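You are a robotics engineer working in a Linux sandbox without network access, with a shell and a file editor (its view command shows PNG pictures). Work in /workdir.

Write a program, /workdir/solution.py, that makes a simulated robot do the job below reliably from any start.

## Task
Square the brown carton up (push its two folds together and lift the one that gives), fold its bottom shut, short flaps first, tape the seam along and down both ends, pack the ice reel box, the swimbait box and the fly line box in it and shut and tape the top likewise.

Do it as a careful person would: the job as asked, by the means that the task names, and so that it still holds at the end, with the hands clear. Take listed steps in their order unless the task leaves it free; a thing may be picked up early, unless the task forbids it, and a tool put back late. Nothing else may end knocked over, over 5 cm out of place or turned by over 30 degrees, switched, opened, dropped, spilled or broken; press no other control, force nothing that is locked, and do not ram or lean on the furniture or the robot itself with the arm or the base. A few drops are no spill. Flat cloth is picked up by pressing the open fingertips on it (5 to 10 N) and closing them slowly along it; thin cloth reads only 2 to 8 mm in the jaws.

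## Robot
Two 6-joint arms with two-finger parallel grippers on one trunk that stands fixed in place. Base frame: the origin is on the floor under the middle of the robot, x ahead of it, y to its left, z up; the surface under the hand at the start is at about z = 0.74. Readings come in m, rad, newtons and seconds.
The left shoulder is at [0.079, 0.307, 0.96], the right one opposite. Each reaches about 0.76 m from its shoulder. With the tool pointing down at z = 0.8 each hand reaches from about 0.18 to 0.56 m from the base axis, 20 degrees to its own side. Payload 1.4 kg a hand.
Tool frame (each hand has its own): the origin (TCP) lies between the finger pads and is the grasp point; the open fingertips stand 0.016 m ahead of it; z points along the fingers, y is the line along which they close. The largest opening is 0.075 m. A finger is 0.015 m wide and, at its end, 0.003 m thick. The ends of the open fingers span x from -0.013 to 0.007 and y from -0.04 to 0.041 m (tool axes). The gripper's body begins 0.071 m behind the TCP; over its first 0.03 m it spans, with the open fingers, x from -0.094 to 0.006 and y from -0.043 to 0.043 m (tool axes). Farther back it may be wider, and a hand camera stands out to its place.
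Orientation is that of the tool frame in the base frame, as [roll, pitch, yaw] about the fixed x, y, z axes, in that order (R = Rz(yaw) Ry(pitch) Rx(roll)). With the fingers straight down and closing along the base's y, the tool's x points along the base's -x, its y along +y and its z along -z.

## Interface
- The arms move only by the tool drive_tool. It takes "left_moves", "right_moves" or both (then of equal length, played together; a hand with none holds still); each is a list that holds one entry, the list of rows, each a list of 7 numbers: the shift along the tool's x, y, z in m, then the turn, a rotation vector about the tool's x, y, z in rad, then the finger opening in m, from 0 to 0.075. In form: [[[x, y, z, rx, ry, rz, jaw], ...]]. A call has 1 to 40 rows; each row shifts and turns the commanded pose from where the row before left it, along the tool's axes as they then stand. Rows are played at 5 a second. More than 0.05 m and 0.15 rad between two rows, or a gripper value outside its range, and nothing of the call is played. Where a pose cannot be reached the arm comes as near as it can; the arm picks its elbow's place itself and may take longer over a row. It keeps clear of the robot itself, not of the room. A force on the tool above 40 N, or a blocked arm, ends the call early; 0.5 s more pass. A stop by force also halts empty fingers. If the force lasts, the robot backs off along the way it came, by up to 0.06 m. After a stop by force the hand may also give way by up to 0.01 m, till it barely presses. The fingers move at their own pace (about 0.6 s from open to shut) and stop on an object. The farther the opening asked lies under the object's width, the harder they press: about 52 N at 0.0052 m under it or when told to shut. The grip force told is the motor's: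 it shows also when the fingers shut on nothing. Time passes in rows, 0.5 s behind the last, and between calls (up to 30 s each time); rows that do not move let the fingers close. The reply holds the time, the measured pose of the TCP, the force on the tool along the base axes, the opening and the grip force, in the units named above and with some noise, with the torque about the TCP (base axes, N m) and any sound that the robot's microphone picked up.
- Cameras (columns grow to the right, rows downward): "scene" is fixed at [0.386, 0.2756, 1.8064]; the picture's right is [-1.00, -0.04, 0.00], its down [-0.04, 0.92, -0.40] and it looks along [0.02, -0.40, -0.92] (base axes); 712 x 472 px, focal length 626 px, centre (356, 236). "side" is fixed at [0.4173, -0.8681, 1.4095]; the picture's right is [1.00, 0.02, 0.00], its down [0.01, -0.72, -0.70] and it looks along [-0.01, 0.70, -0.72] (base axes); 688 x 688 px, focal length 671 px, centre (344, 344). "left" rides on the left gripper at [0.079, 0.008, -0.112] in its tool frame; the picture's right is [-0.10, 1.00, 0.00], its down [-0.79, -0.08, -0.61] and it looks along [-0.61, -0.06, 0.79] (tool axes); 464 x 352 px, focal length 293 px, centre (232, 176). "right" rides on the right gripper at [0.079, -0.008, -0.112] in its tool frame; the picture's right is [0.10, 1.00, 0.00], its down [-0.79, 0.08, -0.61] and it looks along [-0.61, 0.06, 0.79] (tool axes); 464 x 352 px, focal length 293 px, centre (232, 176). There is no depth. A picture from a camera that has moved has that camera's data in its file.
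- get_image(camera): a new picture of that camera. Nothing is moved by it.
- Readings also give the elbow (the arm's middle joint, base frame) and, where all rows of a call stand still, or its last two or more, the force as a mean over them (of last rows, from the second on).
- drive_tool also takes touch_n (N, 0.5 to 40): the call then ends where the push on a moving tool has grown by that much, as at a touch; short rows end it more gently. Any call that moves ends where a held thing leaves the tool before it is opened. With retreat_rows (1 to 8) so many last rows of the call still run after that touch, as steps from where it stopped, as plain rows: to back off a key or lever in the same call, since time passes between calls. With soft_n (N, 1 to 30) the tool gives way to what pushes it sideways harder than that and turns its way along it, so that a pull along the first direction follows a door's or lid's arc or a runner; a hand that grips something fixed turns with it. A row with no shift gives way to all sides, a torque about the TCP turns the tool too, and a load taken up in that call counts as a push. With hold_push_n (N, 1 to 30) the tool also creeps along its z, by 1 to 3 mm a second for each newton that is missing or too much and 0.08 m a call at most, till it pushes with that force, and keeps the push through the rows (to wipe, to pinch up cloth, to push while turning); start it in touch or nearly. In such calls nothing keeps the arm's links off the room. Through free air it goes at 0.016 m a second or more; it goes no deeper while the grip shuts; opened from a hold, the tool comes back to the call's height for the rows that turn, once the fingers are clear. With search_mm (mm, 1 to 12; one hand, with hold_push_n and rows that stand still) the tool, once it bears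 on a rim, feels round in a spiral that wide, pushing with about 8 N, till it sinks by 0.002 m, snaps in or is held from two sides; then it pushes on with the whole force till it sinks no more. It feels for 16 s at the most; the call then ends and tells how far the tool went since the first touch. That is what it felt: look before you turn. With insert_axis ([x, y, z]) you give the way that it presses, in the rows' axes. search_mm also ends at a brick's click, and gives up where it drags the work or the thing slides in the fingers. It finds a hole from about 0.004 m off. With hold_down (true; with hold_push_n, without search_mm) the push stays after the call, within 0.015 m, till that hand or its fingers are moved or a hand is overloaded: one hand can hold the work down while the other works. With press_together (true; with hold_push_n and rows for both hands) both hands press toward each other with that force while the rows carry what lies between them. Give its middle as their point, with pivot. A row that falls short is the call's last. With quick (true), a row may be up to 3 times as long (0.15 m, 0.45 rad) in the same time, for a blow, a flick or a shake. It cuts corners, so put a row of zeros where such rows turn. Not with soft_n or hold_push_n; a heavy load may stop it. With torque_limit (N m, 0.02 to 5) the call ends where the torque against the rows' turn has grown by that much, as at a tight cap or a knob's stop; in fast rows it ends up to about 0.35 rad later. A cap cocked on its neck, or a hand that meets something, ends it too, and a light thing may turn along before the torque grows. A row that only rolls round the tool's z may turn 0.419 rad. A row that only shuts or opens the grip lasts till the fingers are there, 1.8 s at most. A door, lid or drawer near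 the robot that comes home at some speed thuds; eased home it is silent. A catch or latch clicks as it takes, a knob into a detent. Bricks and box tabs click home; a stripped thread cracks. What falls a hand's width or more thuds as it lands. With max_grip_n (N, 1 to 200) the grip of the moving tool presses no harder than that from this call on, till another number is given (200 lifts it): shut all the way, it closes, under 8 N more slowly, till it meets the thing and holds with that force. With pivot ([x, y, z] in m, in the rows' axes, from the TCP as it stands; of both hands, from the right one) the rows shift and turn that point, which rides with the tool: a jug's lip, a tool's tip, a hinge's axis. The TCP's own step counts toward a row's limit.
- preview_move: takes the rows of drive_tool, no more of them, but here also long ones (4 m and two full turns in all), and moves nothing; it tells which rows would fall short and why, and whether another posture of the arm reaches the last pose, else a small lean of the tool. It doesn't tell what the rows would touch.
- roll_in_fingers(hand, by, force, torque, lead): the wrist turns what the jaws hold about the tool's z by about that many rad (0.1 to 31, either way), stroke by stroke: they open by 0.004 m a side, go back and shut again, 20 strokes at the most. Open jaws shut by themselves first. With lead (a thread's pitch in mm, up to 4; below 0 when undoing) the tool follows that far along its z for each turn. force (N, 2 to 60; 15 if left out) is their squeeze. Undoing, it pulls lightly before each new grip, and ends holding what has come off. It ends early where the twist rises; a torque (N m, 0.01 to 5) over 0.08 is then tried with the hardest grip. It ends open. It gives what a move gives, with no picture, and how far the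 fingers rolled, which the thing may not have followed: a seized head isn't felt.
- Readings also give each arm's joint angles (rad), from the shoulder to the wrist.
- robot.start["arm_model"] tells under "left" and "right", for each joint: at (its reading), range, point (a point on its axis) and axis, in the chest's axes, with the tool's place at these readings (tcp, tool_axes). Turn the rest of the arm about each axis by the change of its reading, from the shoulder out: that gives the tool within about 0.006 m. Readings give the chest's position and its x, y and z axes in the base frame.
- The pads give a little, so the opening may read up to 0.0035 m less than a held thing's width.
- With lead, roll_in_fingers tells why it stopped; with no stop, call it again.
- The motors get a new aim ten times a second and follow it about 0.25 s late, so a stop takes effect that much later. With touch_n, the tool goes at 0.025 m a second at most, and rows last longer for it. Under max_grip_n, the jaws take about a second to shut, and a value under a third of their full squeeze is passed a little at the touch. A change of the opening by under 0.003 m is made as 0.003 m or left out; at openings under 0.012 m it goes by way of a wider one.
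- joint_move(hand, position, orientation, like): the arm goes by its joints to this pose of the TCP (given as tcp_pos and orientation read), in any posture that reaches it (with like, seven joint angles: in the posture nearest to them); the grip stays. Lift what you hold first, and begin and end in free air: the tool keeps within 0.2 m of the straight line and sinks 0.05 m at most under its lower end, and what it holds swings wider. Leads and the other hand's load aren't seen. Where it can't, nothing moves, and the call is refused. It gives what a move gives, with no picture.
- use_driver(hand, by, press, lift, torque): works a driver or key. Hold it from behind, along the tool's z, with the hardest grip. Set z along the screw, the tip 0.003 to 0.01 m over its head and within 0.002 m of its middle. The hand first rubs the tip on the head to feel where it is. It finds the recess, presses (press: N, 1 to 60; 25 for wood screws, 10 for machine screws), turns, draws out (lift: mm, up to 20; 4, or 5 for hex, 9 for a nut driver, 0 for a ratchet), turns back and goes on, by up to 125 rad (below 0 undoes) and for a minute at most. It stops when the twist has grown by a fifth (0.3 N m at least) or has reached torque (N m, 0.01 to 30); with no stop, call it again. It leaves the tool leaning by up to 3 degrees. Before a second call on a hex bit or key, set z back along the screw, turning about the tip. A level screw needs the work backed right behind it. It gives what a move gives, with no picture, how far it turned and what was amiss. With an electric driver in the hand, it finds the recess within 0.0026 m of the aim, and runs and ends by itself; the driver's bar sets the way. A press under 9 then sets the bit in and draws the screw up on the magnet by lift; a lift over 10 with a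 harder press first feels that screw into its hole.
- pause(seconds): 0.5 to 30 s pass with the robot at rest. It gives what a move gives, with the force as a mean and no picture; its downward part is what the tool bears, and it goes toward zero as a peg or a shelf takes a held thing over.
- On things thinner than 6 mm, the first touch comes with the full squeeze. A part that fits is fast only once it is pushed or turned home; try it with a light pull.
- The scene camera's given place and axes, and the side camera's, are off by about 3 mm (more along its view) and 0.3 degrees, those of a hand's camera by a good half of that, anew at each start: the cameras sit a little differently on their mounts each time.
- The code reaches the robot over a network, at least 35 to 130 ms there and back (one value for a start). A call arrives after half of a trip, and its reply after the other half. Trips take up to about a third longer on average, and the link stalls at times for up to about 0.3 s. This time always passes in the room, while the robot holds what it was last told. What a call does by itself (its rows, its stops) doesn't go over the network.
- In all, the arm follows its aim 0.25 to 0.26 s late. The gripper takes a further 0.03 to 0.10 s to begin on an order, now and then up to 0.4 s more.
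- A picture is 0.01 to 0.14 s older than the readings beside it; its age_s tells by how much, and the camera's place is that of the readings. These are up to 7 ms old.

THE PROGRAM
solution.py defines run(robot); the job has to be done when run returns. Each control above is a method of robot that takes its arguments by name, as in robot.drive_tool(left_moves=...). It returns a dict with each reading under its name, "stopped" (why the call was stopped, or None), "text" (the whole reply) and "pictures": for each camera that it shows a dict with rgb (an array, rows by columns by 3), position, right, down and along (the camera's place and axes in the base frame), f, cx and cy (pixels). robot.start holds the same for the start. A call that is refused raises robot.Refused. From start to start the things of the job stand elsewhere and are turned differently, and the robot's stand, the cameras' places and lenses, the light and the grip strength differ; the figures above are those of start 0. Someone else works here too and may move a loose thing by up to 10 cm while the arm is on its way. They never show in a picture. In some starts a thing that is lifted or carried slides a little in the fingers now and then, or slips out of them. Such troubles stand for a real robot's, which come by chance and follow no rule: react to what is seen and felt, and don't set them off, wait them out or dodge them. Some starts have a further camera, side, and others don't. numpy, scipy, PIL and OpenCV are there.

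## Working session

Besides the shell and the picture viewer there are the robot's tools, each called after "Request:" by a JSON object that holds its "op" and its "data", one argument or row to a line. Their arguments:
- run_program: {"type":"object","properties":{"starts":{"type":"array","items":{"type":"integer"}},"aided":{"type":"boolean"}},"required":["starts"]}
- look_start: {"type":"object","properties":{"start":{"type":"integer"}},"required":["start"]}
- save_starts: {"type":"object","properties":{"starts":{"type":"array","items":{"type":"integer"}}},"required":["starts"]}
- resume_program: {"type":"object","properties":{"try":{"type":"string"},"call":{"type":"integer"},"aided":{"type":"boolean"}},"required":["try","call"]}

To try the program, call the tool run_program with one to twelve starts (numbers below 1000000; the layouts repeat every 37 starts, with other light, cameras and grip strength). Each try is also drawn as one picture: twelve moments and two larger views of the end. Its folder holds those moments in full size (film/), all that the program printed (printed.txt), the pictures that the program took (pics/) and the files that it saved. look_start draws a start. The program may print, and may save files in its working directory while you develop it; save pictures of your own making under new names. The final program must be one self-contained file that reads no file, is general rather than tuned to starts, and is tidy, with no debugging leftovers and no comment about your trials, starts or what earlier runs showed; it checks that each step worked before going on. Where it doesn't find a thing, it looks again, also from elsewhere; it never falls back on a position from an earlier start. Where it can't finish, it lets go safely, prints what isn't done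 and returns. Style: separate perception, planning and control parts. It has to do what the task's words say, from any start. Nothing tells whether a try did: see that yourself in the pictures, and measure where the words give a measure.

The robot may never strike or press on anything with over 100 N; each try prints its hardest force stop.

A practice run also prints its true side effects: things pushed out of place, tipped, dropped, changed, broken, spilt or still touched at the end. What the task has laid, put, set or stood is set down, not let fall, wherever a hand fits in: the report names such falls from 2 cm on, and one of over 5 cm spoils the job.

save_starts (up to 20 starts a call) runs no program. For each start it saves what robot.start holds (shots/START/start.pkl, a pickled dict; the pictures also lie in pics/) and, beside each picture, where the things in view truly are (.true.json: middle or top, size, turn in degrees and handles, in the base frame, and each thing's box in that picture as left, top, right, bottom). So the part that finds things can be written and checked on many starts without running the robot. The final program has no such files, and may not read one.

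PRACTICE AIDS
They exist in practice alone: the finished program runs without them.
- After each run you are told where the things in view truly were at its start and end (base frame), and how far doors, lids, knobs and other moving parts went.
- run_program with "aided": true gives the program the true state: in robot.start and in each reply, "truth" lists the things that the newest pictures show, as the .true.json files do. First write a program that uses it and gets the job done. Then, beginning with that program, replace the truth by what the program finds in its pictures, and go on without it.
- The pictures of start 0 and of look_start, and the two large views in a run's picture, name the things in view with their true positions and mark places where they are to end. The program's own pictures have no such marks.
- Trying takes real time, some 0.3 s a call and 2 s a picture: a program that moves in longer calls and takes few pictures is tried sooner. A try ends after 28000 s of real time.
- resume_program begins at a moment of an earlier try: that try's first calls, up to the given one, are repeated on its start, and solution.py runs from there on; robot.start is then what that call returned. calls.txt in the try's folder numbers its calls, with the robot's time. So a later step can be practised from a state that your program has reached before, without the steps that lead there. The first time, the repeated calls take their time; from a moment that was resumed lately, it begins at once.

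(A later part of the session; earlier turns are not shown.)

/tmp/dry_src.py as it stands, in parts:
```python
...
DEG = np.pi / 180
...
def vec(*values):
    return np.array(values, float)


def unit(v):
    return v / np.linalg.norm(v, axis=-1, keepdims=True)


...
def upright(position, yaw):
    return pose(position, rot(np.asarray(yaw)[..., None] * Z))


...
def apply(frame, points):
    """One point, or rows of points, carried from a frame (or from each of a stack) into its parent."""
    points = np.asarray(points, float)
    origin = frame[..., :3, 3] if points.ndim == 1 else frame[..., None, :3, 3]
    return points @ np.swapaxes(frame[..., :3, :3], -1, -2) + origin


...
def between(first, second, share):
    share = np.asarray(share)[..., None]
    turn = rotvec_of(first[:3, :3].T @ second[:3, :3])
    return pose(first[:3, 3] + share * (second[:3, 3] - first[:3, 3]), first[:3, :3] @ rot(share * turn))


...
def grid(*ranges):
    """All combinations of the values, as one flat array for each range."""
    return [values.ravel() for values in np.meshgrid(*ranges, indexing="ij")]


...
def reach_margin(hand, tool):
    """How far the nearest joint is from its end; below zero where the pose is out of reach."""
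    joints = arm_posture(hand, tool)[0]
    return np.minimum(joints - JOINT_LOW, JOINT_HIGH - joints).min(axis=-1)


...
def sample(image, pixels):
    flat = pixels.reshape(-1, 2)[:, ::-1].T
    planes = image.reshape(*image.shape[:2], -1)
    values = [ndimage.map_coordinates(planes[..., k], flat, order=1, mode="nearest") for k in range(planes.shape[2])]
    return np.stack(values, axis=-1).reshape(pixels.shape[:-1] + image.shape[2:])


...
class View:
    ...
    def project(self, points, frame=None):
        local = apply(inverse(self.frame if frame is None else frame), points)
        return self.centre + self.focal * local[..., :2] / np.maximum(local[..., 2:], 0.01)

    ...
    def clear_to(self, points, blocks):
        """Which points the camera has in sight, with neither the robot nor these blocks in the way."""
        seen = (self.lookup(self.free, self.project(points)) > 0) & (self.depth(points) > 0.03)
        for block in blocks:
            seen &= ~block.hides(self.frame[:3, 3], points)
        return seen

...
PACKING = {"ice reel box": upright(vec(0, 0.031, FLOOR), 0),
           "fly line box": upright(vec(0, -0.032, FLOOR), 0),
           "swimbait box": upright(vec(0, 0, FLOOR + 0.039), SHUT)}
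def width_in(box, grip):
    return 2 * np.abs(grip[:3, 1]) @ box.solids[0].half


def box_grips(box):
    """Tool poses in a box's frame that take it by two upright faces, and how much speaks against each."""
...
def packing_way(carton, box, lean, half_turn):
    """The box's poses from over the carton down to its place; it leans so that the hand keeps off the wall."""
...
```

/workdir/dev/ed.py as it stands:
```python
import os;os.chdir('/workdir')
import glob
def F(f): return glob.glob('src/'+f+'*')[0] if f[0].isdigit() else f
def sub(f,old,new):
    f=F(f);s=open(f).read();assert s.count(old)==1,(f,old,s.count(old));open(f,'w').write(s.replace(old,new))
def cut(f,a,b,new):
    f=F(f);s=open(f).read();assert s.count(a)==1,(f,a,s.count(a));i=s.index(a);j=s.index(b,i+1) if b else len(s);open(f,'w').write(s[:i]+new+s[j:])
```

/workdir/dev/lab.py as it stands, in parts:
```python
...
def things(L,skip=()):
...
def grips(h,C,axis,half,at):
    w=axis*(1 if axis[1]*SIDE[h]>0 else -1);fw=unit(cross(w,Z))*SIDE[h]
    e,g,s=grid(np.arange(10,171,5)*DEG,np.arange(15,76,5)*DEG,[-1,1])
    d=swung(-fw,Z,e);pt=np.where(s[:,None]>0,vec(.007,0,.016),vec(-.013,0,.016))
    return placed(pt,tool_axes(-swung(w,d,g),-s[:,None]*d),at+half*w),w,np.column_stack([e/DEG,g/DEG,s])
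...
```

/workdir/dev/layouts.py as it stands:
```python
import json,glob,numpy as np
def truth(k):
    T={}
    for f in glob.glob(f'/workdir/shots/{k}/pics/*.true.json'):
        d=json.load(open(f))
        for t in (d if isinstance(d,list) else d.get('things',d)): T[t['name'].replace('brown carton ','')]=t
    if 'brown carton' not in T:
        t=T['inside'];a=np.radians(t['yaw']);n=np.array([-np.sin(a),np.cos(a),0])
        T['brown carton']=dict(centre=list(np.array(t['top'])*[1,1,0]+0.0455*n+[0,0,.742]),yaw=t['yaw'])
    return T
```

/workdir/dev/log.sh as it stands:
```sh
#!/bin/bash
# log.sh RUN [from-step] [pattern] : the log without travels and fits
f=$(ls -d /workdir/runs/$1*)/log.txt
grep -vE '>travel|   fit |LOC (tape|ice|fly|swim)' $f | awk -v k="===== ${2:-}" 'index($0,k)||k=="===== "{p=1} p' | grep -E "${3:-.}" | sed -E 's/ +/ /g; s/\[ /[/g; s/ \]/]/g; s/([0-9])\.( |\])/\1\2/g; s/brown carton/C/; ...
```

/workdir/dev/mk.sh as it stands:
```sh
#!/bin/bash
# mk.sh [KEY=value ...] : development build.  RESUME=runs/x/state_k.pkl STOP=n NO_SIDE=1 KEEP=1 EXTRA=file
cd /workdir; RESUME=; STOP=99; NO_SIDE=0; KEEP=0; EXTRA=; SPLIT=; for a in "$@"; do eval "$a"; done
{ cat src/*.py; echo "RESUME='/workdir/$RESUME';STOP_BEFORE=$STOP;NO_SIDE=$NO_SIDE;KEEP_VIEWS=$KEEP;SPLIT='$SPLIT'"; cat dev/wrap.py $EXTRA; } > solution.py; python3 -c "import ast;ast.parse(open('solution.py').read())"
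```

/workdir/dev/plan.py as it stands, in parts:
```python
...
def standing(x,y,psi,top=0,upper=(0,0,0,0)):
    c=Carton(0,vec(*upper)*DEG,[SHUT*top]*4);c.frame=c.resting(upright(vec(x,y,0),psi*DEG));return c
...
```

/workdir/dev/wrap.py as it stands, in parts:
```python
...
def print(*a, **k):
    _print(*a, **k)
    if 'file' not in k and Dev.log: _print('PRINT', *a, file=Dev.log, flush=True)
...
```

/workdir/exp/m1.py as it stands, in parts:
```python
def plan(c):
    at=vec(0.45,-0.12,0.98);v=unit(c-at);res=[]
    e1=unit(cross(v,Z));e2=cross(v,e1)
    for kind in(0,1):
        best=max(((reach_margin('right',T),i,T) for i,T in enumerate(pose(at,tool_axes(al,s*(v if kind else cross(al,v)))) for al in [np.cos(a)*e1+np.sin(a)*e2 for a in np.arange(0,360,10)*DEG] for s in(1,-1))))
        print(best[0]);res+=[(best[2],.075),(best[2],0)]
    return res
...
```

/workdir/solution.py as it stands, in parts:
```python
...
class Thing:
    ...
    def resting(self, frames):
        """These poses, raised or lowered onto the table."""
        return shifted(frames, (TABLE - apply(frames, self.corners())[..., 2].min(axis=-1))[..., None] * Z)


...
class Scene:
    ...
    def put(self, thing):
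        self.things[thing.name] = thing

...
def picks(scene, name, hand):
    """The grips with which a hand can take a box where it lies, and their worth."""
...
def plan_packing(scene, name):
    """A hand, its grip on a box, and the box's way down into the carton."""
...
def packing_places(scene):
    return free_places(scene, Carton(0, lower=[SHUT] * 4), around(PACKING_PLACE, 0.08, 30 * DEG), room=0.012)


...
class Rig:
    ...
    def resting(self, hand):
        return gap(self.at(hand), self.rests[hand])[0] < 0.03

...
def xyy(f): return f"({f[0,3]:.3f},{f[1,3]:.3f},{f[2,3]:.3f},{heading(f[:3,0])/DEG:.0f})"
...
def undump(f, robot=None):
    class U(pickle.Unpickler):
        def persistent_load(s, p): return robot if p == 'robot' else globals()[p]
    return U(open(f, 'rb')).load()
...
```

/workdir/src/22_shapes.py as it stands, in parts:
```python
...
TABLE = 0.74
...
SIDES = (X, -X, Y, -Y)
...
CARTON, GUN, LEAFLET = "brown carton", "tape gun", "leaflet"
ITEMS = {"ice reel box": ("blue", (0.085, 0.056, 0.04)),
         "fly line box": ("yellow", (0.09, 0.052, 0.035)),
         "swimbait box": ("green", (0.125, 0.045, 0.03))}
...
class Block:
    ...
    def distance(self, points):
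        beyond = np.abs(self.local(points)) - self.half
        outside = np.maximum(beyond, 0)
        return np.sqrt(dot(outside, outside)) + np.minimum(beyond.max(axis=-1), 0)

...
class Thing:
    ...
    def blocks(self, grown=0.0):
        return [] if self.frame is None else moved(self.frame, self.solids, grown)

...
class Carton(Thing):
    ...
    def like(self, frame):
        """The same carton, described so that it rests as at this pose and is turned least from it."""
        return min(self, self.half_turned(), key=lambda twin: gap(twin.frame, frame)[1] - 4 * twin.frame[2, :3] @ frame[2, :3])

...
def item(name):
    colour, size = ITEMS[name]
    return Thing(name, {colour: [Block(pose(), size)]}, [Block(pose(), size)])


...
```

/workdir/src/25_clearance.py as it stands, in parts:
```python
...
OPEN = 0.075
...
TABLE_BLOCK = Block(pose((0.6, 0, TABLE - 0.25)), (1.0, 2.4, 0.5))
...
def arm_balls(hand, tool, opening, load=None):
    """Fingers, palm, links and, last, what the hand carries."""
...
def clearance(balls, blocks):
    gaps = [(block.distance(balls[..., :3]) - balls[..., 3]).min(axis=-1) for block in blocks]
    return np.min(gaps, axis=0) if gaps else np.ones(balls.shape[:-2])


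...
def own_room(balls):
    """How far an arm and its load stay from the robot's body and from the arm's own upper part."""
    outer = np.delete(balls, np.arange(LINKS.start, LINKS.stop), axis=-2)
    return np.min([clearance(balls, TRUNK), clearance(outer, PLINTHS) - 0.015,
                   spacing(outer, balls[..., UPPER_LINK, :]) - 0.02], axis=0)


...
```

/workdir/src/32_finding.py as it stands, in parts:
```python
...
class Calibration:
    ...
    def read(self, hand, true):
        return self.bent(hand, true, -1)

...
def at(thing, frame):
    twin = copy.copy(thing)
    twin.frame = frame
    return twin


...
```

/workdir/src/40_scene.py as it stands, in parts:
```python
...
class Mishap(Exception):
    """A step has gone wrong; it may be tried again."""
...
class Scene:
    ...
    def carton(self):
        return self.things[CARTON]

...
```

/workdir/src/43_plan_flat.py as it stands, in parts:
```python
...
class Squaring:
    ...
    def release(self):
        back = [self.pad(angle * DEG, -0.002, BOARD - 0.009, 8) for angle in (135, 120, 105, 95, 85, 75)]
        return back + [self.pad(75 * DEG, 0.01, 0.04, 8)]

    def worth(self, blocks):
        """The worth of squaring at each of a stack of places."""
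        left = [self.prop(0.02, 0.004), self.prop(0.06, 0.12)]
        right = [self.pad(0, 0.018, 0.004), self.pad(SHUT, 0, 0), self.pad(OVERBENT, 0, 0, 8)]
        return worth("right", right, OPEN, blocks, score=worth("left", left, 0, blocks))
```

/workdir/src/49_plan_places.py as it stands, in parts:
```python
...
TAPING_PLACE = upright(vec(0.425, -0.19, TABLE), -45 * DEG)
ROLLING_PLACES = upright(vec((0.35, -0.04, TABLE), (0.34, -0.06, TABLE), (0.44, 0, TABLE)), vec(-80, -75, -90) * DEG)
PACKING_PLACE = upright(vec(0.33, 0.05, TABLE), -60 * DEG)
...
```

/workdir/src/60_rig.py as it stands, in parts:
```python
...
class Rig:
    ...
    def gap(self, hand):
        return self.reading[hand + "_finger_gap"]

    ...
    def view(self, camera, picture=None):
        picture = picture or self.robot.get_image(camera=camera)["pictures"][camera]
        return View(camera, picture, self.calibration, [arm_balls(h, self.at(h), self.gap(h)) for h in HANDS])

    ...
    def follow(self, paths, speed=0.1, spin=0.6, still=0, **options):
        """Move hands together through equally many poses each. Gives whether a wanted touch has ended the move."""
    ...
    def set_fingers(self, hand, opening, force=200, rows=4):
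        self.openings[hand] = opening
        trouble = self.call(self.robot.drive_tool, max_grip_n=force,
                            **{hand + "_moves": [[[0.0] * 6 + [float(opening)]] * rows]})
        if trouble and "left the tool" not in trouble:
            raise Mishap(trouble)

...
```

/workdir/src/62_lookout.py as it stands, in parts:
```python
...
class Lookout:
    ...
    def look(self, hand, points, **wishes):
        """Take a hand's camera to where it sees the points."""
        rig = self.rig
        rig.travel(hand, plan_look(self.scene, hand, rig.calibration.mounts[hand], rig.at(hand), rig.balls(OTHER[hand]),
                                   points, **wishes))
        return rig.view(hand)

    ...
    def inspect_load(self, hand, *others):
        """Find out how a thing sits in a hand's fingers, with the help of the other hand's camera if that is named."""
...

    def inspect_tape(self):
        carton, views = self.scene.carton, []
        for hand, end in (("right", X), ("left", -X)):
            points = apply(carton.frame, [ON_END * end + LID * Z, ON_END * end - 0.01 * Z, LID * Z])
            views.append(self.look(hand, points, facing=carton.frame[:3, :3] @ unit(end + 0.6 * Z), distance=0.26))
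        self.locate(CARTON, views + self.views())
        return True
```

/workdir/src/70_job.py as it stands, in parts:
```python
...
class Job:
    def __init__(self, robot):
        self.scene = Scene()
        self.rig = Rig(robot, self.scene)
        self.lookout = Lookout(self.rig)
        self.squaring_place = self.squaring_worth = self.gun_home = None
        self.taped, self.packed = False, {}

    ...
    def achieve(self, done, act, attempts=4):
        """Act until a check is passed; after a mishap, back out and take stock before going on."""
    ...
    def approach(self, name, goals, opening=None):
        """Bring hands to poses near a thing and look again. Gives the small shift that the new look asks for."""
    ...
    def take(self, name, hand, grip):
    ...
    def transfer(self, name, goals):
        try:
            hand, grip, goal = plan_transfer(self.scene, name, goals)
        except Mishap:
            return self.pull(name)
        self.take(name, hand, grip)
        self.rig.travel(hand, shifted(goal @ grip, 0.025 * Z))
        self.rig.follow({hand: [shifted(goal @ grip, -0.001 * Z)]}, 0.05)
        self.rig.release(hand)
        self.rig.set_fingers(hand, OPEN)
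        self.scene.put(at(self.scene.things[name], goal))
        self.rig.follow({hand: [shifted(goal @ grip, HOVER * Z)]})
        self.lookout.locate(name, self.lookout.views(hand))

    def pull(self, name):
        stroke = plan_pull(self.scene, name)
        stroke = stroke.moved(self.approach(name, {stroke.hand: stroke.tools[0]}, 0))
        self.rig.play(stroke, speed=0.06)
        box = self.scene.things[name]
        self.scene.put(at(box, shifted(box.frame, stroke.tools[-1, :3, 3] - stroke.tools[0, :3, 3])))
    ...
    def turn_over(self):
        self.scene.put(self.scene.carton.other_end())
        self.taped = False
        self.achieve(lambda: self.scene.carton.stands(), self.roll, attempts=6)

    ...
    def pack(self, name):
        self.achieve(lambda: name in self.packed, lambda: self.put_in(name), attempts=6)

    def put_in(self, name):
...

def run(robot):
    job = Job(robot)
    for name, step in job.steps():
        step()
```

```bash
cd /workdir; ls runs/068*/pics | grep png | sed -n 25,50p | tr '\n' ' '; cat dev/mont.py
```

```text
466_side.png 468_side.png 470_side.png 472_side.png 473_scene.png 474_side.png 475_left.png 476_right.png 482_scene.png 483_side.png 484_left.png 485_right.png 487_side.png 489_side.png 491_side.png 493_side.png 495_side.png 497_side.png 499_side.png 501_side.png 502_scene.png 503_side.png 504_left.png 505_right.png 508_scene.png 509_side.png #!/usr/bin/env python3
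"""mont.py out.jpg cols width files..."""
import sys
from PIL import Image, ImageDraw
out,cols,w=sys.argv[1],int(sys.argv[2]),int(sys.argv[3]); fs=sys.argv[4:]
ims=[Image.open(f).convert('RGB') for f in fs]
ims=[i.resize((w,int(i.height*w/i.width)),Image.LANCZOS) for i in ims]
rows=[ims[i:i+cols] for i in range(0,len(ims),cols)]
H=[max(i.height for i in r) for r in rows]
im=Image.new('RGB',(w*min(cols,len(ims)),sum(H)));y=0;k=0
for r,h in zip(rows,H):
    for j,i in enumerate(r):
        im.paste(i,(j*w,y)); ImageDraw.Draw(im).text((j*w+3,y+3),fs[k].split('/')[-1],fill=(255,255,0));k+=1
    y+=h
im.save(out,quality=88)
```

```bash
cd /workdir; ls runs/068*/pics | grep png | tail -26 | tr '\n' ' '; P=runs/068_start7/pics; python3 dev/mont.py v/m.jpg 3 460 $P/65[5-9]*.png $P/66[0-7]*.png
```

```text
647_side.png 648_left.png 653_scene.png 654_side.png 655_left.png 659_scene.png 660_side.png 661_left.png 663_left.png 665_right.png 666_scene.png 667_side.png 668_scene.png 669_side.png 670_left.png 673_scene.png 674_side.png 676_right.png 678_left.png 681_left.png 684_right.png 686_left.png 688_right.png 690_left.png 693_right.png 695_right.png 
```

View /workdir/v/m.jpg

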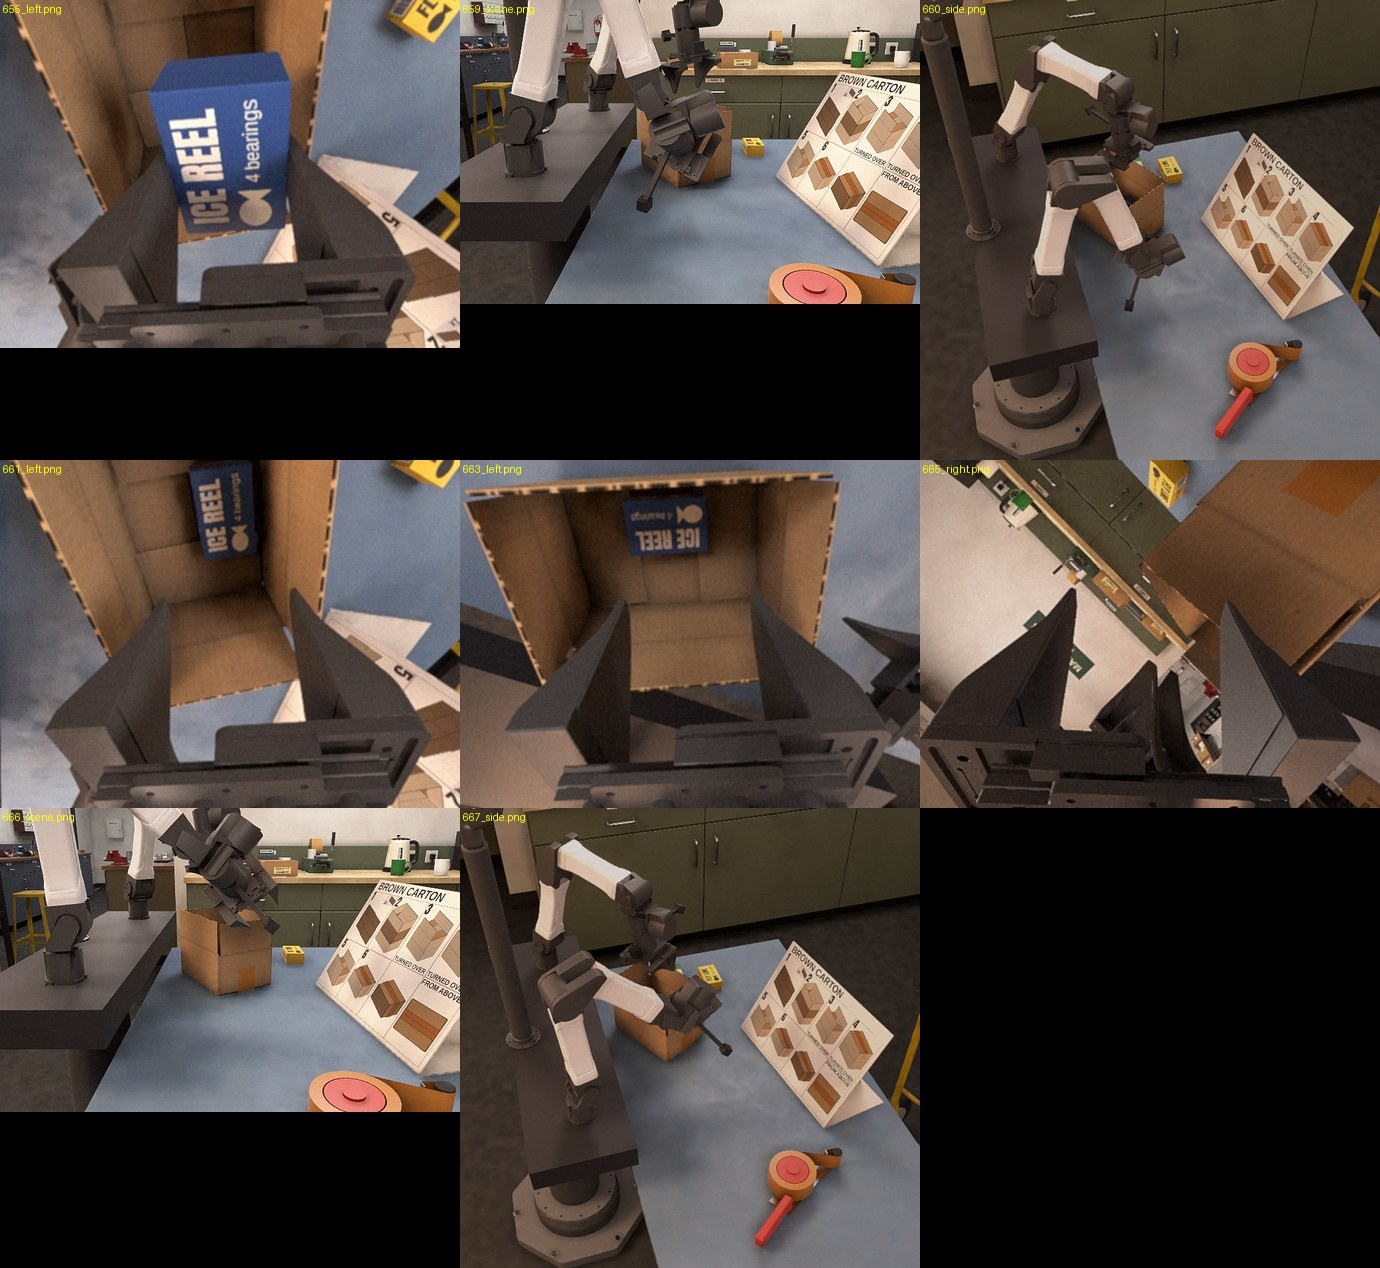

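```bash
cd /workdir; cat > /tmp/e.py <<'EOF'
exec(open('dev/ed.py').read())
sub('49','ROLLING_PLACES = upright(vec((0.35, -0.04, TABLE), (0.34, -0.06, TABLE), (0.44, 0, TABLE)), vec(-80, -75, -90) * DEG)','ROLLING_PLACES = upright(vec((0.35, -0.04, TABLE), (0.335, -0.03, TABLE), (0.43, 0.02, TABLE)), vec(-80, -82, -90) * DEG)')
sub('62','''    def inspect_tape(self):''','''    def sees_inside(self, hand, name):
        """Whether a box shows within the open carton, from where the hand is or else from right above."""
        carton, (colour, _) = self.scene.carton, ITEMS[name]
        points = apply(carton.frame, np.column_stack(grid(np.arange(-9, 10) / 100, np.arange(-6, 7) / 100, [0])))

        def shows(view):
            return np.sum(view.clear_to(points, carton.blocks()) & (sample(view.like(colour), view.project(points)) > 0.5)) > 8

        return shows(self.rig.view(hand)) or any(
            shows(self.look(hand, points[::7], facing=unit(Z + 0.3 * carton.frame[:3, :3] @ side))) for side in SIDES)

    def inspect_tape(self):''')
cut('70','''        self.take(name, hand, grip)
        shift = self.approach(CARTON, {hand: way[0] @ grip})''','''def run(robot):''','''        self.take(name, hand, grip)
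        way = self.approach(CARTON, {hand: way[0] @ grip}) @ way
        tools = way @ self.lookout.inspect_load(hand)
        rig.follow({hand: tools}, 0.06, still=1)
        rig.release(hand)
        rig.set_fingers(hand, rig.gap(hand) + 0.008)
        rig.follow({hand: tools[::-1]}, 0.08)
        if not self.lookout.sees_inside(hand, name):
            rig.fallen.add(name)
            raise Mishap(f"the {name} is not in the carton")
        del scene.things[name]


''')
sub('70','self.achieve(lambda: name in self.packed, lambda: self.put_in(name), attempts=6)','self.achieve(lambda: name not in self.scene.things, lambda: self.put_in(name), attempts=6)')
sub('70','self.taped, self.packed = False, {}','self.taped = False')
EOF
python3 /tmp/e.py; dev/mk.sh; tail -30 src/70_job.py
```

```text
    # Packing

    def pack(self, name):
        self.achieve(lambda: name not in self.scene.things, lambda: self.put_in(name), attempts=6)

    def put_in(self, name):
        rig, scene = self.rig, self.scene
        self.bring_to(packing_places(scene), 0.025, 10 * DEG)
        try:
            _, hand, grip, way = plan_packing(scene, name)
        except Mishap:
            return self.transfer(name, parking_spots(scene, name, []))
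        self.take(name, hand, grip)
        way = self.approach(CARTON, {hand: way[0] @ grip}) @ way
        tools = way @ self.lookout.inspect_load(hand)
        rig.follow({hand: tools}, 0.06, still=1)
        rig.release(hand)
        rig.set_fingers(hand, rig.gap(hand) + 0.008)
        rig.follow({hand: tools[::-1]}, 0.08)
        if not self.lookout.sees_inside(hand, name):
            rig.fallen.add(name)
            raise Mishap(f"the {name} is not in the carton")
        del scene.things[name]


def run(robot):
    job = Job(robot)
    for name, step in job.steps():
        step()
```

Request:
{"op": "resume_program", "data": {
  "try": "055_start7",
  "call": 367,
  "aided": true
}}

```text
start 7: the program ran to its end; ended at 859 s after 147 calls; force stops 0; side effects: none; picture: runs/070_start7/film.png
truly, at the start (base frame, m): ice reel box middle [0.281, 0.12, 0.76], turned 81.0 degrees; brown carton inside top [0.281, -0.25, 0.818], turned -47.0 degrees; swimbait box middle [0.391, 0.06, 0.755], turned -91.0 degrees; fly line box middle [0.483, 0.015, 0.757], turned 31.0 degrees; brown carton back wall middle [0.416, -0.329, 0.751], turned to 178.0 degrees (shut 90.0, open 0.0); brown carton back bottom flap middle [0.351, -0.39, 0.751], turned to 0.0 degrees (shut 90.0, open 0.0); brown carton right wall middle [0.44, -0.355, 0.744], turned to 2.0 degrees (shut 90.0, open 0.0); brown carton right bottom flap middle [0.378, -0.413, 0.744], turned to -0.0 degrees (shut 90.0, open 0.0); brown carton back top flap middle [0.481, -0.268, 0.751], turned to 0.0 degrees (shut 90.0, open 0.0); brown carton front bottom flap middle [0.249, -0.28, 0.742], turned to 0.0 degrees (shut 90.0, open 0.0); brown carton left wall middle [0.29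, -0.194, 0.748], turned to 2.0 degrees (shut 90.0, open 0.0); brown carton right top flap middle [0.502, -0.296, 0.744], turned to -0.0 degrees (shut 90.0, open 0.0); brown carton left bottom flap middle [0.228, -0.252, 0.748], turned to 0.0 degrees (shut 90.0, open 0.0); brown carton front top flap middle [0.378, -0.159, 0.742], turned to 0.0 degrees (shut 90.0, open 0.0); brown carton left top flap middle [0.352, -0.136, 0.748], turned to 0.0 degrees (shut 90.0, open 0.0); red tape gun middle [0.364, -0.596, 0.769], turned 10.0 degrees
truly, at the end (base frame, m): brown carton middle [0.276, -0.001, 0.792], turned 114.0 degrees; ice reel box middle [0.324, 0.246, 0.76], turned -157.0 degrees; swimbait box middle [0.447, 0.243, 0.755], turned -92.0 degrees; fly line box middle [0.546, 0.218, 0.757], turned 91.0 degrees; brown carton left top flap middle [0.391, -0.069, 0.877], turned to -1.4 degrees (shut 90.0, open 0.0); brown carton right wall middle [0.298, 0.136, 0.792], turned to 87.4 degrees (shut 90.0, open 0.0); brown carton right top flap middle [0.298, 0.135, 0.877], turned to 1.4 degrees (shut 90.0, open 0.0); brown carton front top flap middle [0.276, -0.001, 0.881], turned to 1.2 degrees (shut 90.0, open 0.0); brown carton left wall middle [0.39, -0.068, 0.792], turned to 87.4 degrees (shut 90.0, open 0.0); brown carton right bottom flap middle [0.315, 0.102, 0.746], turned to 90.0 degrees (shut 90.0, open 0.0); brown carton back top flap middle [0.412, 0.068, 0.881], turned to 1.2 degrees (shut 90.0, open 0.0); brown carton back wall middle [0.413, 0.068, 0.792], turned to 92.6 degrees (shut 90.0, open 0.0); brown carton back bottom flap middle [0.378, 0.053, 0.742], turned to 90.3 degrees (shut 90.0, open 0.0); brown carton front bottom flap middle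 [0.31, 0.015, 0.742], turned to 90.3 degrees (shut 90.0, open 0.0); carton leaflet middle [0.7, -0.201, 0.873], turned -80.0 degrees
truly, parts that move: brown carton back wall turns from 90 (shut) to 0 (open) degrees: 178 at the start, 92.6 to 178 on the way, 92.6 at the end; brown carton back bottom flap turns from 90 (shut) to 0 (open) degrees: 0 at the start, 0 to 90.3 on the way, 90.3 at the end; brown carton right wall turns from 90 (shut) to 0 (open) degrees: 2 at the start, 2 to 87.4 on the way, 87.4 at the end; brown carton right bottom flap turns from 90 (shut) to 0 (open) degrees: -0 at the start, -0 to 90 on the way, 90 at the end; brown carton back top flap turns from 90 (shut) to 0 (open) degrees: 0 at the start, -1.1 to 1.2 on the way, 1.2 at the end; brown carton front bottom flap turns from 90 (shut) to 0 (open) degrees: 0 at the start, 0 to 90.3 on the way, 90.3 at the end; brown carton left wall turns from 90 (shut) to 0 (open) degrees: 2 at the start, 2 to 87.4 on the way, 87.4 at the end; brown carton right top flap turns from 90 (shut) to 0 (open) degrees: -0 at the start, -0 to 1.5 on the way, 1.4 at the end
state 057_start7/state_8.pkl 0.001
FAILED 9 packing the ice reel box ^^^^^^^^
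  File "solution.py", line 2293, in achieve
    raise Stuck("too many attempts have failed")
<run_path>.Stuck: too many attempts have failed
```

```bash
cd /workdir; W=200 dev/log.sh 070 8 | grep -vE "find |LOC" | head -90
```

```text
[370 680s] ===== 8 turning the carton over real=1
[377 697s] slide:2385 | l[.311 .049 .961] e[-1 -2 -4] 0.3d F[0 0 -2] g0 | r[.348 -.144 .964] e[-2 0 0] 0.5d F[0 -1 0] g0 w87 b 90 90 90 90 t 0 0 1? -1 @.454,-.112,.866 y145 t90
[389 716s] roll:2464 | l[.232 0.06 .916] e[-1 0 -3] 0.3d F[1 0 -1] g75 | r[.299 -.185 .903] e[0 -1 0] 0.4d F[0 0 -1] g75 w87 b 90 90 90 90 t 0 0 1 1 @.335,-.034,.895 y108 t180
[406 748s] roll:2464 | l[.362 .181 0.9] e[0 2 -3] 0.6d F[1 0 -1] g75 | r[.342 -.073 .887] e[1 0 -1] 0.6d F[1 0 -1] g75 w87 b 90 90? 90 90 t 2 2 1 1 @.365,.042,.792 y87 t90
[415 759s] pause (0.5,) w87 b 90 90 90 90 t 2 2 1 1 @.365,.042,.792 y87 t90
[415 759s] ===== 9 packing the ice reel box real=94
[420 767s] clasp:2415 | r[.422 -0.07 .886] e[-2 -1 -1] 1.0d F[-1 0 1] g31 w87 b 90? 90 90 90 t 2 2 1 1 @.365,.042,.792 y87 t90
[421 769s] fingers right 2.6mm 55.8N
[422 771s] pinch_carry:2428 | r[.378 -.076 .887] e[2 -1 -2] 1.6d F[1 2 0] g3 f6:ltf-3 w87 b 90? 90 90 90 t -2 1 1 1 @.275,-.001,.793 y114 t90
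[423 772s] pinch_carry:2429 | r[.378 -.076 .887] e[2 -1 0] 1.5d F[0 1 3] g3 f6:ltf-3 w87 b 90? 90 90 90 t -2 1 1 1 @.275,-.001,.793 y114 t90
[424 773s] fingers right 29.6mm 0.0N
[425 774s] pinch_carry:2432 | r[.363 -.085 .942] e[0 0 -3] 0.9d F[0 1 -1] g30 w87 b 90? 90 90 90 t -1 1 1 1 @.276,-.001,.792 y114 t90
[437 785s] take:2327 | l[.312 .246 .775] e[0 -3 2] 0.9d F[0 -1 1] g75 w87 b 90? 90 90 90 t -1 1 1 1 @.276,-.001,.792 y114 t90
[438 788s] fingers left 55.9mm 15.8N
[439 789s] take:2333 | l[.312 .246 .797] e[1 -2 -1] 0.7d F[0 0 -2] g56 held[-6 -5 1] w87 b 90? 90 90 90 t -1 1 1 1 @.276,-.001,.792 y114 t90
[441 791s] transfer:2342 | l[.313 .247 .774] e[1 -2 2] 0.7d F[0 -1 0] g56 H0:table+1 held[-6 -5 1] w87 b 90? 90 90 90 t -1 1 1 1 @.276,-.001,.792 y114 t90
[442 793s] fingers left 75.1mm 0.1N
[443 794s] transfer:2346 | l[.313 .247 .829] e[1 -2 1] 0.6d F[0 1 -1] g75 w87 b 90? 90 90 90 t -1 1 1 1 @.276,-.001,.792 y114 t90
[451 798s] take:2327 | l[.315 .246 .775] e[1 -2 2] 0.7d F[0 1 1] g75 f4:ice+3 w87 b 90? 90 90 90 t -1 1 1 1 @.276,-.001,.792 y114 t90
[452 801s] fingers left 56.2mm 10.3N
[453 802s] take:2333 | l[.315 .246 .798] e[1 -2 0] 0.6d F[0 0 -2] g56 held[-5 -4 3] w87 b 90? 90 90 90 t -1 1 1 1 @.276,-.001,.792 y114 t90
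[455 804s] transfer:2342 | l[.314 .247 .775] e[2 -2 3] 0.8d F[0 0 7] g56 H8:table+2 held[-6 -6 2] w87 b 90? 90 90 90 t -1 1 1 1 @.276,-.001,.792 y114 t90
[456 806s] fingers left 75.1mm 0.1N
[457 807s] transfer:2346 | l[.313 .248 .828] e[0 -1 0] 0.6d F[0 0 -1] g75 w87 b 90? 90 90 90 t -1 1 1 1 @.276,-.001,.792 y114 t90
[465 811s] take:2327 | l[.315 .247 .775] e[1 -1 2] 0.6d F[0 1 0] g75 f2:ice+2 w87 b 90? 90 90 90 t -1 1 1 1 @.276,-.001,.792 y114 t90
[466 814s] fingers left 56.2mm 11.4N
[467 815s] take:2333 | l[.313 .247 .798] e[0 -1 0] 0.6d F[0 0 -2] g56 held[-5 -5 2] w87 b 90? 90 90 90 t -1 1 1 1 @.276,-.001,.792 y114 t90
[469 817s] transfer:2342 | l[.314 .247 .775] e[2 -2 3] 0.7d F[1 0 8] g56 H8:table+2 held[-5 -5 2] w87 b 90? 90 90 90 t -1 1 1 1 @.276,-.001,.792 y114 t90
[470 819s] fingers left 75.1mm 0.0N
[471 820s] transfer:2346 | l[.314 .247 .828] e[2 -2 0] 0.6d F[1 0 0] g75 w87 b 90? 90 90 90 t -1 1 1 1 @.276,-.001,.792 y114 t90
[479 824s] take:2327 | l[.313 .245 .776] e[1 -1 3] 0.7d F[0 0 0] g75 w87 b 90? 90 90 90 t -1 1 1 1 @.276,-.001,.792 y114 t90
[480 827s] fingers left 56.2mm 10.6N
[481 828s] take:2333 | l[.313 .246 .797] e[1 -1 -1] 0.6d F[0 0 -3] g56 held[-7 -5 2] w87 b 90? 90 90 90 t -1 1 1 1 @.276,-.001,.792 y114 t90
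[483 830s] transfer:2342 | l[.314 .247 .775] e[2 -2 3] 0.6d F[1 0 5] g56 H0:table+2 held[-7 -4 2] w87 b 90? 90 90 90 t -1 1 1 1 @.276,-.001,.792 y114 t90
[484 832s] fingers left 75.1mm 0.1N
[485 833s] transfer:2346 | l[.313 .248 .828] e[1 -1 0] 0.5d F[0 0 -2] g75 w87 b 90? 90 90 90 t -1 1 1 1 @.276,-.001,.792 y114 t90
[493 837s] take:2327 | l[.315 .248 .775] e[1 -2 2] 0.6d F[-1 -1 1] g75 w87 b 90? 90 90 90 t -1 1 1 1 @.276,-.001,.792 y114 t90
[494 840s] fingers left 56.2mm 11.6N
[495 841s] take:2333 | l[.314 .248 .798] e[0 -2 0] 0.6d F[0 0 -3] g56 held[-5 -5 3] w87 b 90? 90 90 90 t -1 1 1 1 @.276,-.001,.792 y114 t90
[497 843s] transfer:2342 | l[.314 .247 .775] e[2 -2 3] 0.6d F[1 1 4] g56 H0:table+2 held[-6 -5 2] w87 b 90? 90 90 90 t -1 1 1 1 @.276,-.001,.792 y114 t90
[498 844s] fingers left 75.1mm 0.0N
[499 846s] transfer:2346 | l[.311 .248 .828] e[-1 -1 0] 0.6d F[-1 0 -1] g75 w87 b 90? 90 90 90 t -1 1 1 1 @.276,-.001,.792 y114 t90
[507 850s] take:2327 | l[.313 .247 .775] e[0 -2 2] 0.6d F[-1 0 1] g75 f4:ice+3 w87 b 90? 90 90 90 t -1 1 1 1 @.276,-.001,.792 y114 t90
[508 852s] fingers left 56.2mm 11.4N
[509 854s] take:2333 | l[.313 .246 .797] e[0 -2 -1] 0.6d F[0 0 -3] g56 held[-7 -4 2] w87 b 90? 90 90 90 t -1 1 1 1 @.276,-.001,.792 y114 t90
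[511 856s] transfer:2342 | l[.313 .247 .774] e[1 -2 2] 0.6d F[0 -1 3] g56 H0:table+1 held[-7 -5 1] w87 b 90? 90 90 90 t -1 1 1 1 @.276,-.001,.792 y114 t90
[512 857s] fingers left 75.1mm 0.2N
[513 858s] transfer:2346 | l[.313 .247 .829] e[1 -2 1] 0.5d F[0 0 -1] g75 w87 b 90? 90 90 90 t -1 1 1 1 @.276,-.001,.792 y114 t90
Traceback (most recent call last):
 File "solution.py", line 2781, in run
 try: step()
 ~~~~^^
 File "solution.py", line 2598, in pack
 self.achieve(lambda: name not in self.scene.things, lambda: self.put_in(name), attempts=6)
 ~~~~~~~~~~~~^^^^^^^^^^^^^^^^^^^^^^^^^^^^^^^^^^^^^^^^^^^^^^^^^^^^^^^^^^^^^^^^^^^^^^^^^^^^^^
 File "solution.py", line 2293, in achieve
 raise Stuck("too many attempts have failed")
<run_path>.Stuck: too many attempts have failed
PRINT FAILED 9 packing the ice reel box ^^^^^^^^
 File "solution.py", line 2293, in achieve
 raise Stuck("too many attempts have failed")
<run_path>.Stuck: too many attempts have failed
```

```bash
cd /workdir; cat dev/st13.py | head -30; cat dev/plan.py; cat src/20_*; grep -n "^TIP" src/*
```

```text
exec(open('/workdir/solution.py').read())
job=undump('/workdir/runs/054_start7/state_8.pkl')[0]; s=job.scene
for n,t in s.things.items(): print(n,xyy(t.frame))
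s.put(s.carton.other_end().rightward()); print(xyy(s.carton.frame))
places=free_places(s,s.carton,around(TURNING_PLACE,.04,10*DEG),untwisted(s.carton)); print(len(places),xyy(places[0]))
blocks=s.blocks(CARTON)+[TABLE_BLOCK];c=s.carton
for axis in (X,Y):
  for hand in HANDS:
    end=axis*SIDE[hand]*np.sign(c.frame[1,:3]@axis);tools,_=palms(end)
    T=c.frame@shifted(tools,.025*end)
    sc=worth(hand,[T],OPEN,blocks+[c.hull()]); print(axis,hand,sc.max().round(2),(sc>LEAST).sum(), reach_margin(hand,T).max().round(2), worth(hand,[T],OPEN,[c.hull()]).max().round(2))
print(way_room(s,c,carry_way(c,places[0],.002)))
st,g=plan_shove(s,places[:12]);print(st[0].worth,xyy(g))
import sys,glob,time,pickle,json
sys.path[:0]=['/workdir/dev']
exec(''.join(open(f).read() for f in sorted(glob.glob('/workdir/src/[1-4]*.py'))))
np.set_printoptions(precision=3,suppress=True,linewidth=200)
from layouts import truth
LEAF=pickle.load(open('/workdir/dev/leaf.pkl','rb'))
def edges(near,left=.38): return np.array([[-1,0,near],[0,1,-left],[1,0,-1.],[0,-1,-.8]])
def xyy(f): return f"({f[0,3]:.3f},{f[1,3]:.3f},{heading(f[:3,0])/DEG:.0f})"
def standing(x,y,psi,top=0,upper=(0,0,0,0)):
    c=Carton(0,vec(*upper)*DEG,[SHUT*top]*4);c.frame=c.resting(upright(vec(x,y,0),psi*DEG));return c
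def base(leaf=.56,near=.2):
    s=Scene();s.table=edges(near);s.put(at(leaflet(),upright(vec(leaf,-.15,TABLE),0)));return s
# ----------------------------------------------------------------------------------------------
# The arm's kinematics
# ----------------------------------------------------------------------------------------------

ARM_BASE = {"left": vec(0.06, 0.3, 0.96), "right": vec(0.06, -0.3, 0.96)}
SHOULDER_OFFSET, UPPER_ARM, FOREARM, FOREARM_BEND, WRIST_LINK = 0.02, 0.264, 0.2522, 0.2403, 0.074
WRIST_IN_TOOL = vec(-0.044, 0, -0.1663)
TIP = vec(-0.003, 0, 0.016)
JOINT_LOW = vec(-2.58, -1.535, 0.30, -1.535, -1.535, -2.059)
JOINT_HIGH = vec(2.58, 2.059, 3.054, 1.535, 1.535, 2.059)
SERVO_GIVE = 1 / vec(320, 400, 300, 15, 15, 15)
LINK_GIVE = vec(1.5, 1.7, 0.7, 8, 8, 8) / 1000
LINK_MASSES = vec(1.0, 1.0, 0.35, 0.35, 0.6)


def arm_posture(hand, tool):
    """Joint angles (yaw, shoulder, elbow, wrist pitch, wrist yaw, roll) and the arm's corner points."""
    centre = apply(tool, WRIST_IN_TOOL)
    yaw = heading(centre - ARM_BASE[hand])
    out = swung(X, Y, yaw)
    along = tool[..., :3, 2]
    pitch = np.arctan2(dot(along, out), along[..., 2]) % (2 * np.pi)
    link, axis = swung(Z, out, pitch), swung(Z, out, pitch - np.pi / 2)
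    wrist_yaw = np.arctan2(dot(cross(link, along), axis), dot(link, along))
    roll = np.arctan2(dot(tool[..., :3, 1], axis), -dot(tool[..., :3, 0], axis))
    shoulder = ARM_BASE[hand] + SHOULDER_OFFSET * out
    wrist = centre - WRIST_LINK * link
    span = wrist - shoulder
    cosine = (dot(span, span) - UPPER_ARM ** 2 - FOREARM ** 2) / (2 * UPPER_ARM * FOREARM)
    bend = np.arccos(np.clip(cosine, -1, 1))
    lift = np.arctan2(dot(span, out), span[..., 2]) - np.arctan2(FOREARM * np.sin(bend),
                                                                 UPPER_ARM + FOREARM * np.cos(bend))
    elbow = shoulder + UPPER_ARM * swung(Z, out, lift)
    bend = bend + FOREARM_BEND
    joints = [yaw, lift, bend - 2 * np.maximum(cosine - 1, 0), pitch - lift - bend, wrist_yaw, roll]
    return np.stack(joints, axis=-1), (shoulder, elbow, wrist, centre)


def reach_margin(hand, tool):
    """How far the nearest joint is from its end; below zero where the pose is out of reach."""
    joints = arm_posture(hand, tool)[0]
    return np.minimum(joints - JOINT_LOW, JOINT_HIGH - joints).min(axis=-1)


def arm_forward(hand, joints):
    """Tool pose for these joint angles, with a point on each joint's axis and the axes."""
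    yaw, lift, bend, wrist_pitch, wrist_yaw, roll = np.moveaxis(joints, -1, 0)
    out = swung(X, Y, yaw)
    across = cross(Z, out)
    pitch = lift + bend + wrist_pitch
    link, axis = swung(Z, out, pitch), swung(Z, out, pitch - np.pi / 2)
    shoulder = ARM_BASE[hand] + SHOULDER_OFFSET * out
    elbow = shoulder + UPPER_ARM * swung(Z, out, lift)
    wrist = elbow + FOREARM * swung(Z, out, lift + bend - FOREARM_BEND)
    centre = wrist + WRIST_LINK * link
    along = swung(link, cross(axis, link), wrist_yaw)
    axes = tool_axes(along, swung(-axis, cross(axis, along), roll))
    points = np.stack([shoulder - SHOULDER_OFFSET * out, shoulder, elbow, wrist, centre, centre], axis=-2)
    turns = np.stack([Z + 0 * out, across, across, across, axis, along], axis=-2)
    return placed(WRIST_IN_TOOL, axes, centre), points, turns


def joint_torques(hand, tool, force, point=TIP):
    _, points, turns = arm_forward(hand, arm_posture(hand, tool)[0])
    return dot(cross(turns, apply(tool, point)[..., None, :] - points), np.asarray(force)[..., None, :])


def bent(hand, tool, change):
    """The tool's pose after small changes of the joint angles."""
    return arm_forward(hand, arm_posture(hand, tool)[0] + change)[0]


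def pressing(hand, tool, force, point=TIP):
    """The pose to command so that the soft arm holds the tool here while its point pushes with a force."""
    return bent(hand, tool, joint_torques(hand, tool, force, point) * (SERVO_GIVE + LINK_GIVE))


def sag(hand, tool):
    """How far the arm's own weight bends each joint, unseen by the motors."""
    _, points, turns = arm_forward(hand, arm_posture(hand, tool)[0])
    shoulder, elbow, wrist, centre = np.moveaxis(points, -2, 0)[1:5]
    middles = [(shoulder + elbow) / 2, (elbow + wrist) / 2, 0.3 * wrist + 0.7 * centre, centre,
               apply(tool, (-0.044, 0, -0.09))]
    torques = sum(-9.81 * mass * cross(turns, middle[..., None, :] - points)[..., 2] * (np.arange(6) < link + 2)
                  for link, (mass, middle) in enumerate(zip(LINK_MASSES, middles)))
    return torques * LINK_GIVE


src/20_arm.py:8:TIP = vec(-0.003, 0, 0.016)
src/44_plan_flaps.py:5:TIP_HEEL, TIP_TOE, SLANT = vec(-0.013, 0, 0.016), vec(0.007, 0, 0.016), vec(-0.034, 0, -0.015)
```

```bash
cd /workdir; cat > dev/st21.py <<'EOF'
exec(open('/workdir/dev/plan.py').read())
def study(c,name,hand,leans=(5,8,11,14),show=False):
    box=at(item(name),upright(vec(.4,.3,.76),0)); grips,costs=box_grips(box); out=[]
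    for lean,half in itertools.product(leans if PACKING[name][1,3] else [0],(0,1)):
        way=packing_way(c,box,lean*DEG,half)
        tools=np.concatenate([way,[between(way[0],way[1],.5)]])[:,None]@grips
        sc=worth(hand,tools,width_in(box,grips[0])+.006,c.blocks(),slack=.004)
        pick=clearance(arm_balls(hand,box.frame@grips,OPEN),[TABLE_BLOCK])>.002
        sc[~pick]=-1
        k=sc.argmax(); out.append((sc[k],lean,half,grips[k],tools[:,k]))
    b=max(out,key=lambda o:o[0])
    if show:
        balls=arm_balls(hand,b[4],.06); d=np.min([bl.distance(balls[...,:3])-balls[...,3] for bl in c.blocks()],axis=0)
        print(name,hand,'score %.2f lean %d'%b[:2],'tilt',round(np.arccos(-b[3][2,2])/DEG),'camup',b[3][2,0].round(2),'at',b[3][:3,3],'reach',reach_margin(hand,b[4]),'clear',d.min(axis=1),d.argmin(axis=1),'own',own_room(balls))
    return b[0]
if __name__=='__main__':
  for name in PACKING: study(standing(.33,.05,-60,1),name,'left',show=True)
  for psi in (-90,-75,-60,-45,-30,-15,0):
    print(psi)
    for x in (.3,.35,.4,.45):
        print(x,[ '/'.join('%2.0f'%(100*study(standing(x,y,psi,1),n,'left',(8,11))) for n in PACKING) for y in (-.05,.03,.11,.19)])
EOF
time python3 dev/st21.py
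```

```text
ice reel box left score 0.22 lean 11 tilt 5 camup -0.09 at [ 0.008 -0.     0.013] reach [0.273 0.759 0.938 0.528] clear [0.051 0.006 0.005 0.016] [ 1 26 46  1] own [0.045 0.045 0.045 0.045]
fly line box left score 0.14 lean 11 tilt 5 camup -0.09 at [ 0.009 -0.     0.01 ] reach [0.145 0.649 0.823 0.411] clear [0.046 0.005 0.005 0.015] [16 26 26 16] own [0.045 0.045 0.045 0.045]
swimbait box left score 0.20 lean 0 tilt 0 camup 0.0 at [-0.041  0.     0.008] reach [0.236 0.583 0.775 0.413] clear [0.038 0.015 0.004 0.028] [ 1 26 44  4] own [0.045 0.045 0.045 0.045]
-90
0.3 ['20/ 5/14', '22/12/20', '22/14/20', '22/17/20']
0.35 ['12/ 4/10', '22/ 8/18', '22/12/20', '22/15/20']
0.4 [' 5/ 4/ 6', '22/ 4/14', '22/11/19', '22/13/20']
0.45 [' 5/ 4/ 5', '12/ 4/10', '22/ 7/14', '22/ 6/16']
-75
0.3 ['12/ 8/15', '22/14/20', '22/19/20', '22/18/20']
0.35 ['10/ 5/10', '22/ 8/18', '22/14/20', '22/14/20']
0.4 [' 5/ 4/ 6', '17/ 5/14', '22/ 8/19', '22/10/20']
0.45 [' 5/ 4/ 1', ' 5/ 4/10', '21/ 5/14', '22/ 8/16']
-60
0.3 ['12/ 8/14', '22/18/20', '22/22/20', '22/21/20']
0.35 [' 5/ 5/ 5', '20/ 9/19', '22/15/20', '22/17/20']
0.4 [' 5/ 4/ 1', '12/ 5/15', '22/ 8/20', '22/13/20']
0.45 [' 5/ 4/-0', ' 5/ 4/ 6', '15/ 5/14', '22/ 7/16']
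-45
0.3 [' 9/ 8/15', '20/22/20', '22/22/20', '22/22/20']
0.35 [' 5/ 5/ 3', '13/14/19', '22/21/20', '22/21/20']
0.4 [' 5/ 4/-25', '12/ 7/12', '21/12/20', '22/14/20']
0.45 [' 2/ 4/-53', ' 5/ 4/ 1', '12/ 5/15', '21/ 8/16']
-30
0.3 [' 5/17/14', '13/22/20', '22/22/20', '22/22/20']
0.35 [' 5/ 8/ 9', '12/20/19', '21/22/20', '22/22/20']
0.4 [' 5/ 4/ 1', ' 5/ 8/12', '14/16/20', '22/19/20']
0.45 [' 2/ 4/-14', ' 5/ 5/-1', '10/ 8/11', '16/ 8/17']
-15
0.3 [' 1/22/14', '12/22/20', '20/22/20', '22/22/20']
0.35 [' 5/ 8/10', '12/22/18', '17/22/20', '22/22/20']
0.4 [' 5/ 5/ 6', ' 5/11/13', '12/21/20', '20/22/20']
0.45 [' 2/ 4/ 1', ' 5/ 5/ 5', ' 5/ 8/13', '12/12/17']
0
0.3 [' 2/22/14', '12/22/20', '16/22/20', '22/22/20']
0.35 [' 3/17/11', ' 8/22/18', '13/22/20', '21/22/20']
0.4 [' 2/ 5/ 7', ' 5/20/14', '12/22/20', '15/22/20']
0.45 [' 2/ 4/ 1', ' 5/ 5/ 8', ' 5/13/13', '12/19/17']
real	0m20.153s
user	0m20.299s
sys	0m0.044s
```

```bash
cd /workdir; dev/log.sh 070 9 "LOC C" | head -4; cat > dev/st22.py <<'EOF'
exec(open('/workdir/solution.py').read())
job=undump('/workdir/runs/070_start7/state_9.pkl')[0]; s=job.scene
for n,t in s.things.items(): print(n,xyy(t.frame))
c=s.carton; print(c.lean/DEG,c.upper/DEG, xyy(packing_places(s)[0]))
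s.put(at(c,c.resting(upright(vec(.344,.034,0),-66*DEG))))
for n in PACKING:
    g,f,co=picks(s,n,'left'); tilt=np.round(np.arcsin(g[:,2,0])/DEG)
    print(n,len(g),{int(t):round(f[tilt==t].max(),2) for t in np.unique(tilt) if abs(t)<25})
    try: print(plan_packing(s,n)[0])
    except Mishap as m: print(m)
EOF
python3 dev/st22.py
```

```text
brown carton (0.440,0.043,0.792,-92)
leaflet (0.611,-0.215,0.740,10)
tape gun (0.468,-0.574,0.769,35)
ice reel box (0.315,0.250,0.760,-158)
fly line box (0.541,0.223,0.757,91)
swimbait box (0.444,0.251,0.755,-92)
-1.5699365021976022 [-2.987 -2.376 -0.391  4.129] (0.330,0.050,0.792,-60)
ice reel box 65 {-20: np.float64(0.35), -15: np.float64(0.38), -10: np.float64(0.4), -5: np.float64(0.4), 0: np.float64(0.4), 5: np.float64(0.4), 10: np.float64(0.4), 15: np.float64(0.37), 20: np.float64(0.33)}
1.1506757882936407
fly line box 151 {-20: np.float64(0.3), -15: np.float64(0.29), -10: np.float64(0.28), -5: np.float64(0.28), 0: np.float64(0.28), 5: np.float64(0.29), 10: np.float64(0.3), 15: np.float64(0.31), 20: np.float64(0.31)}
1.0122784989827724
swimbait box 150 {-20: np.float64(0.35), -15: np.float64(0.35), -10: np.float64(0.36), -5: np.float64(0.36), 0: np.float64(0.38), 5: np.float64(0.39), 10: np.float64(0.39), 15: np.float64(0.39), 20: np.float64(0.39)}
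1.1762881808383567
```

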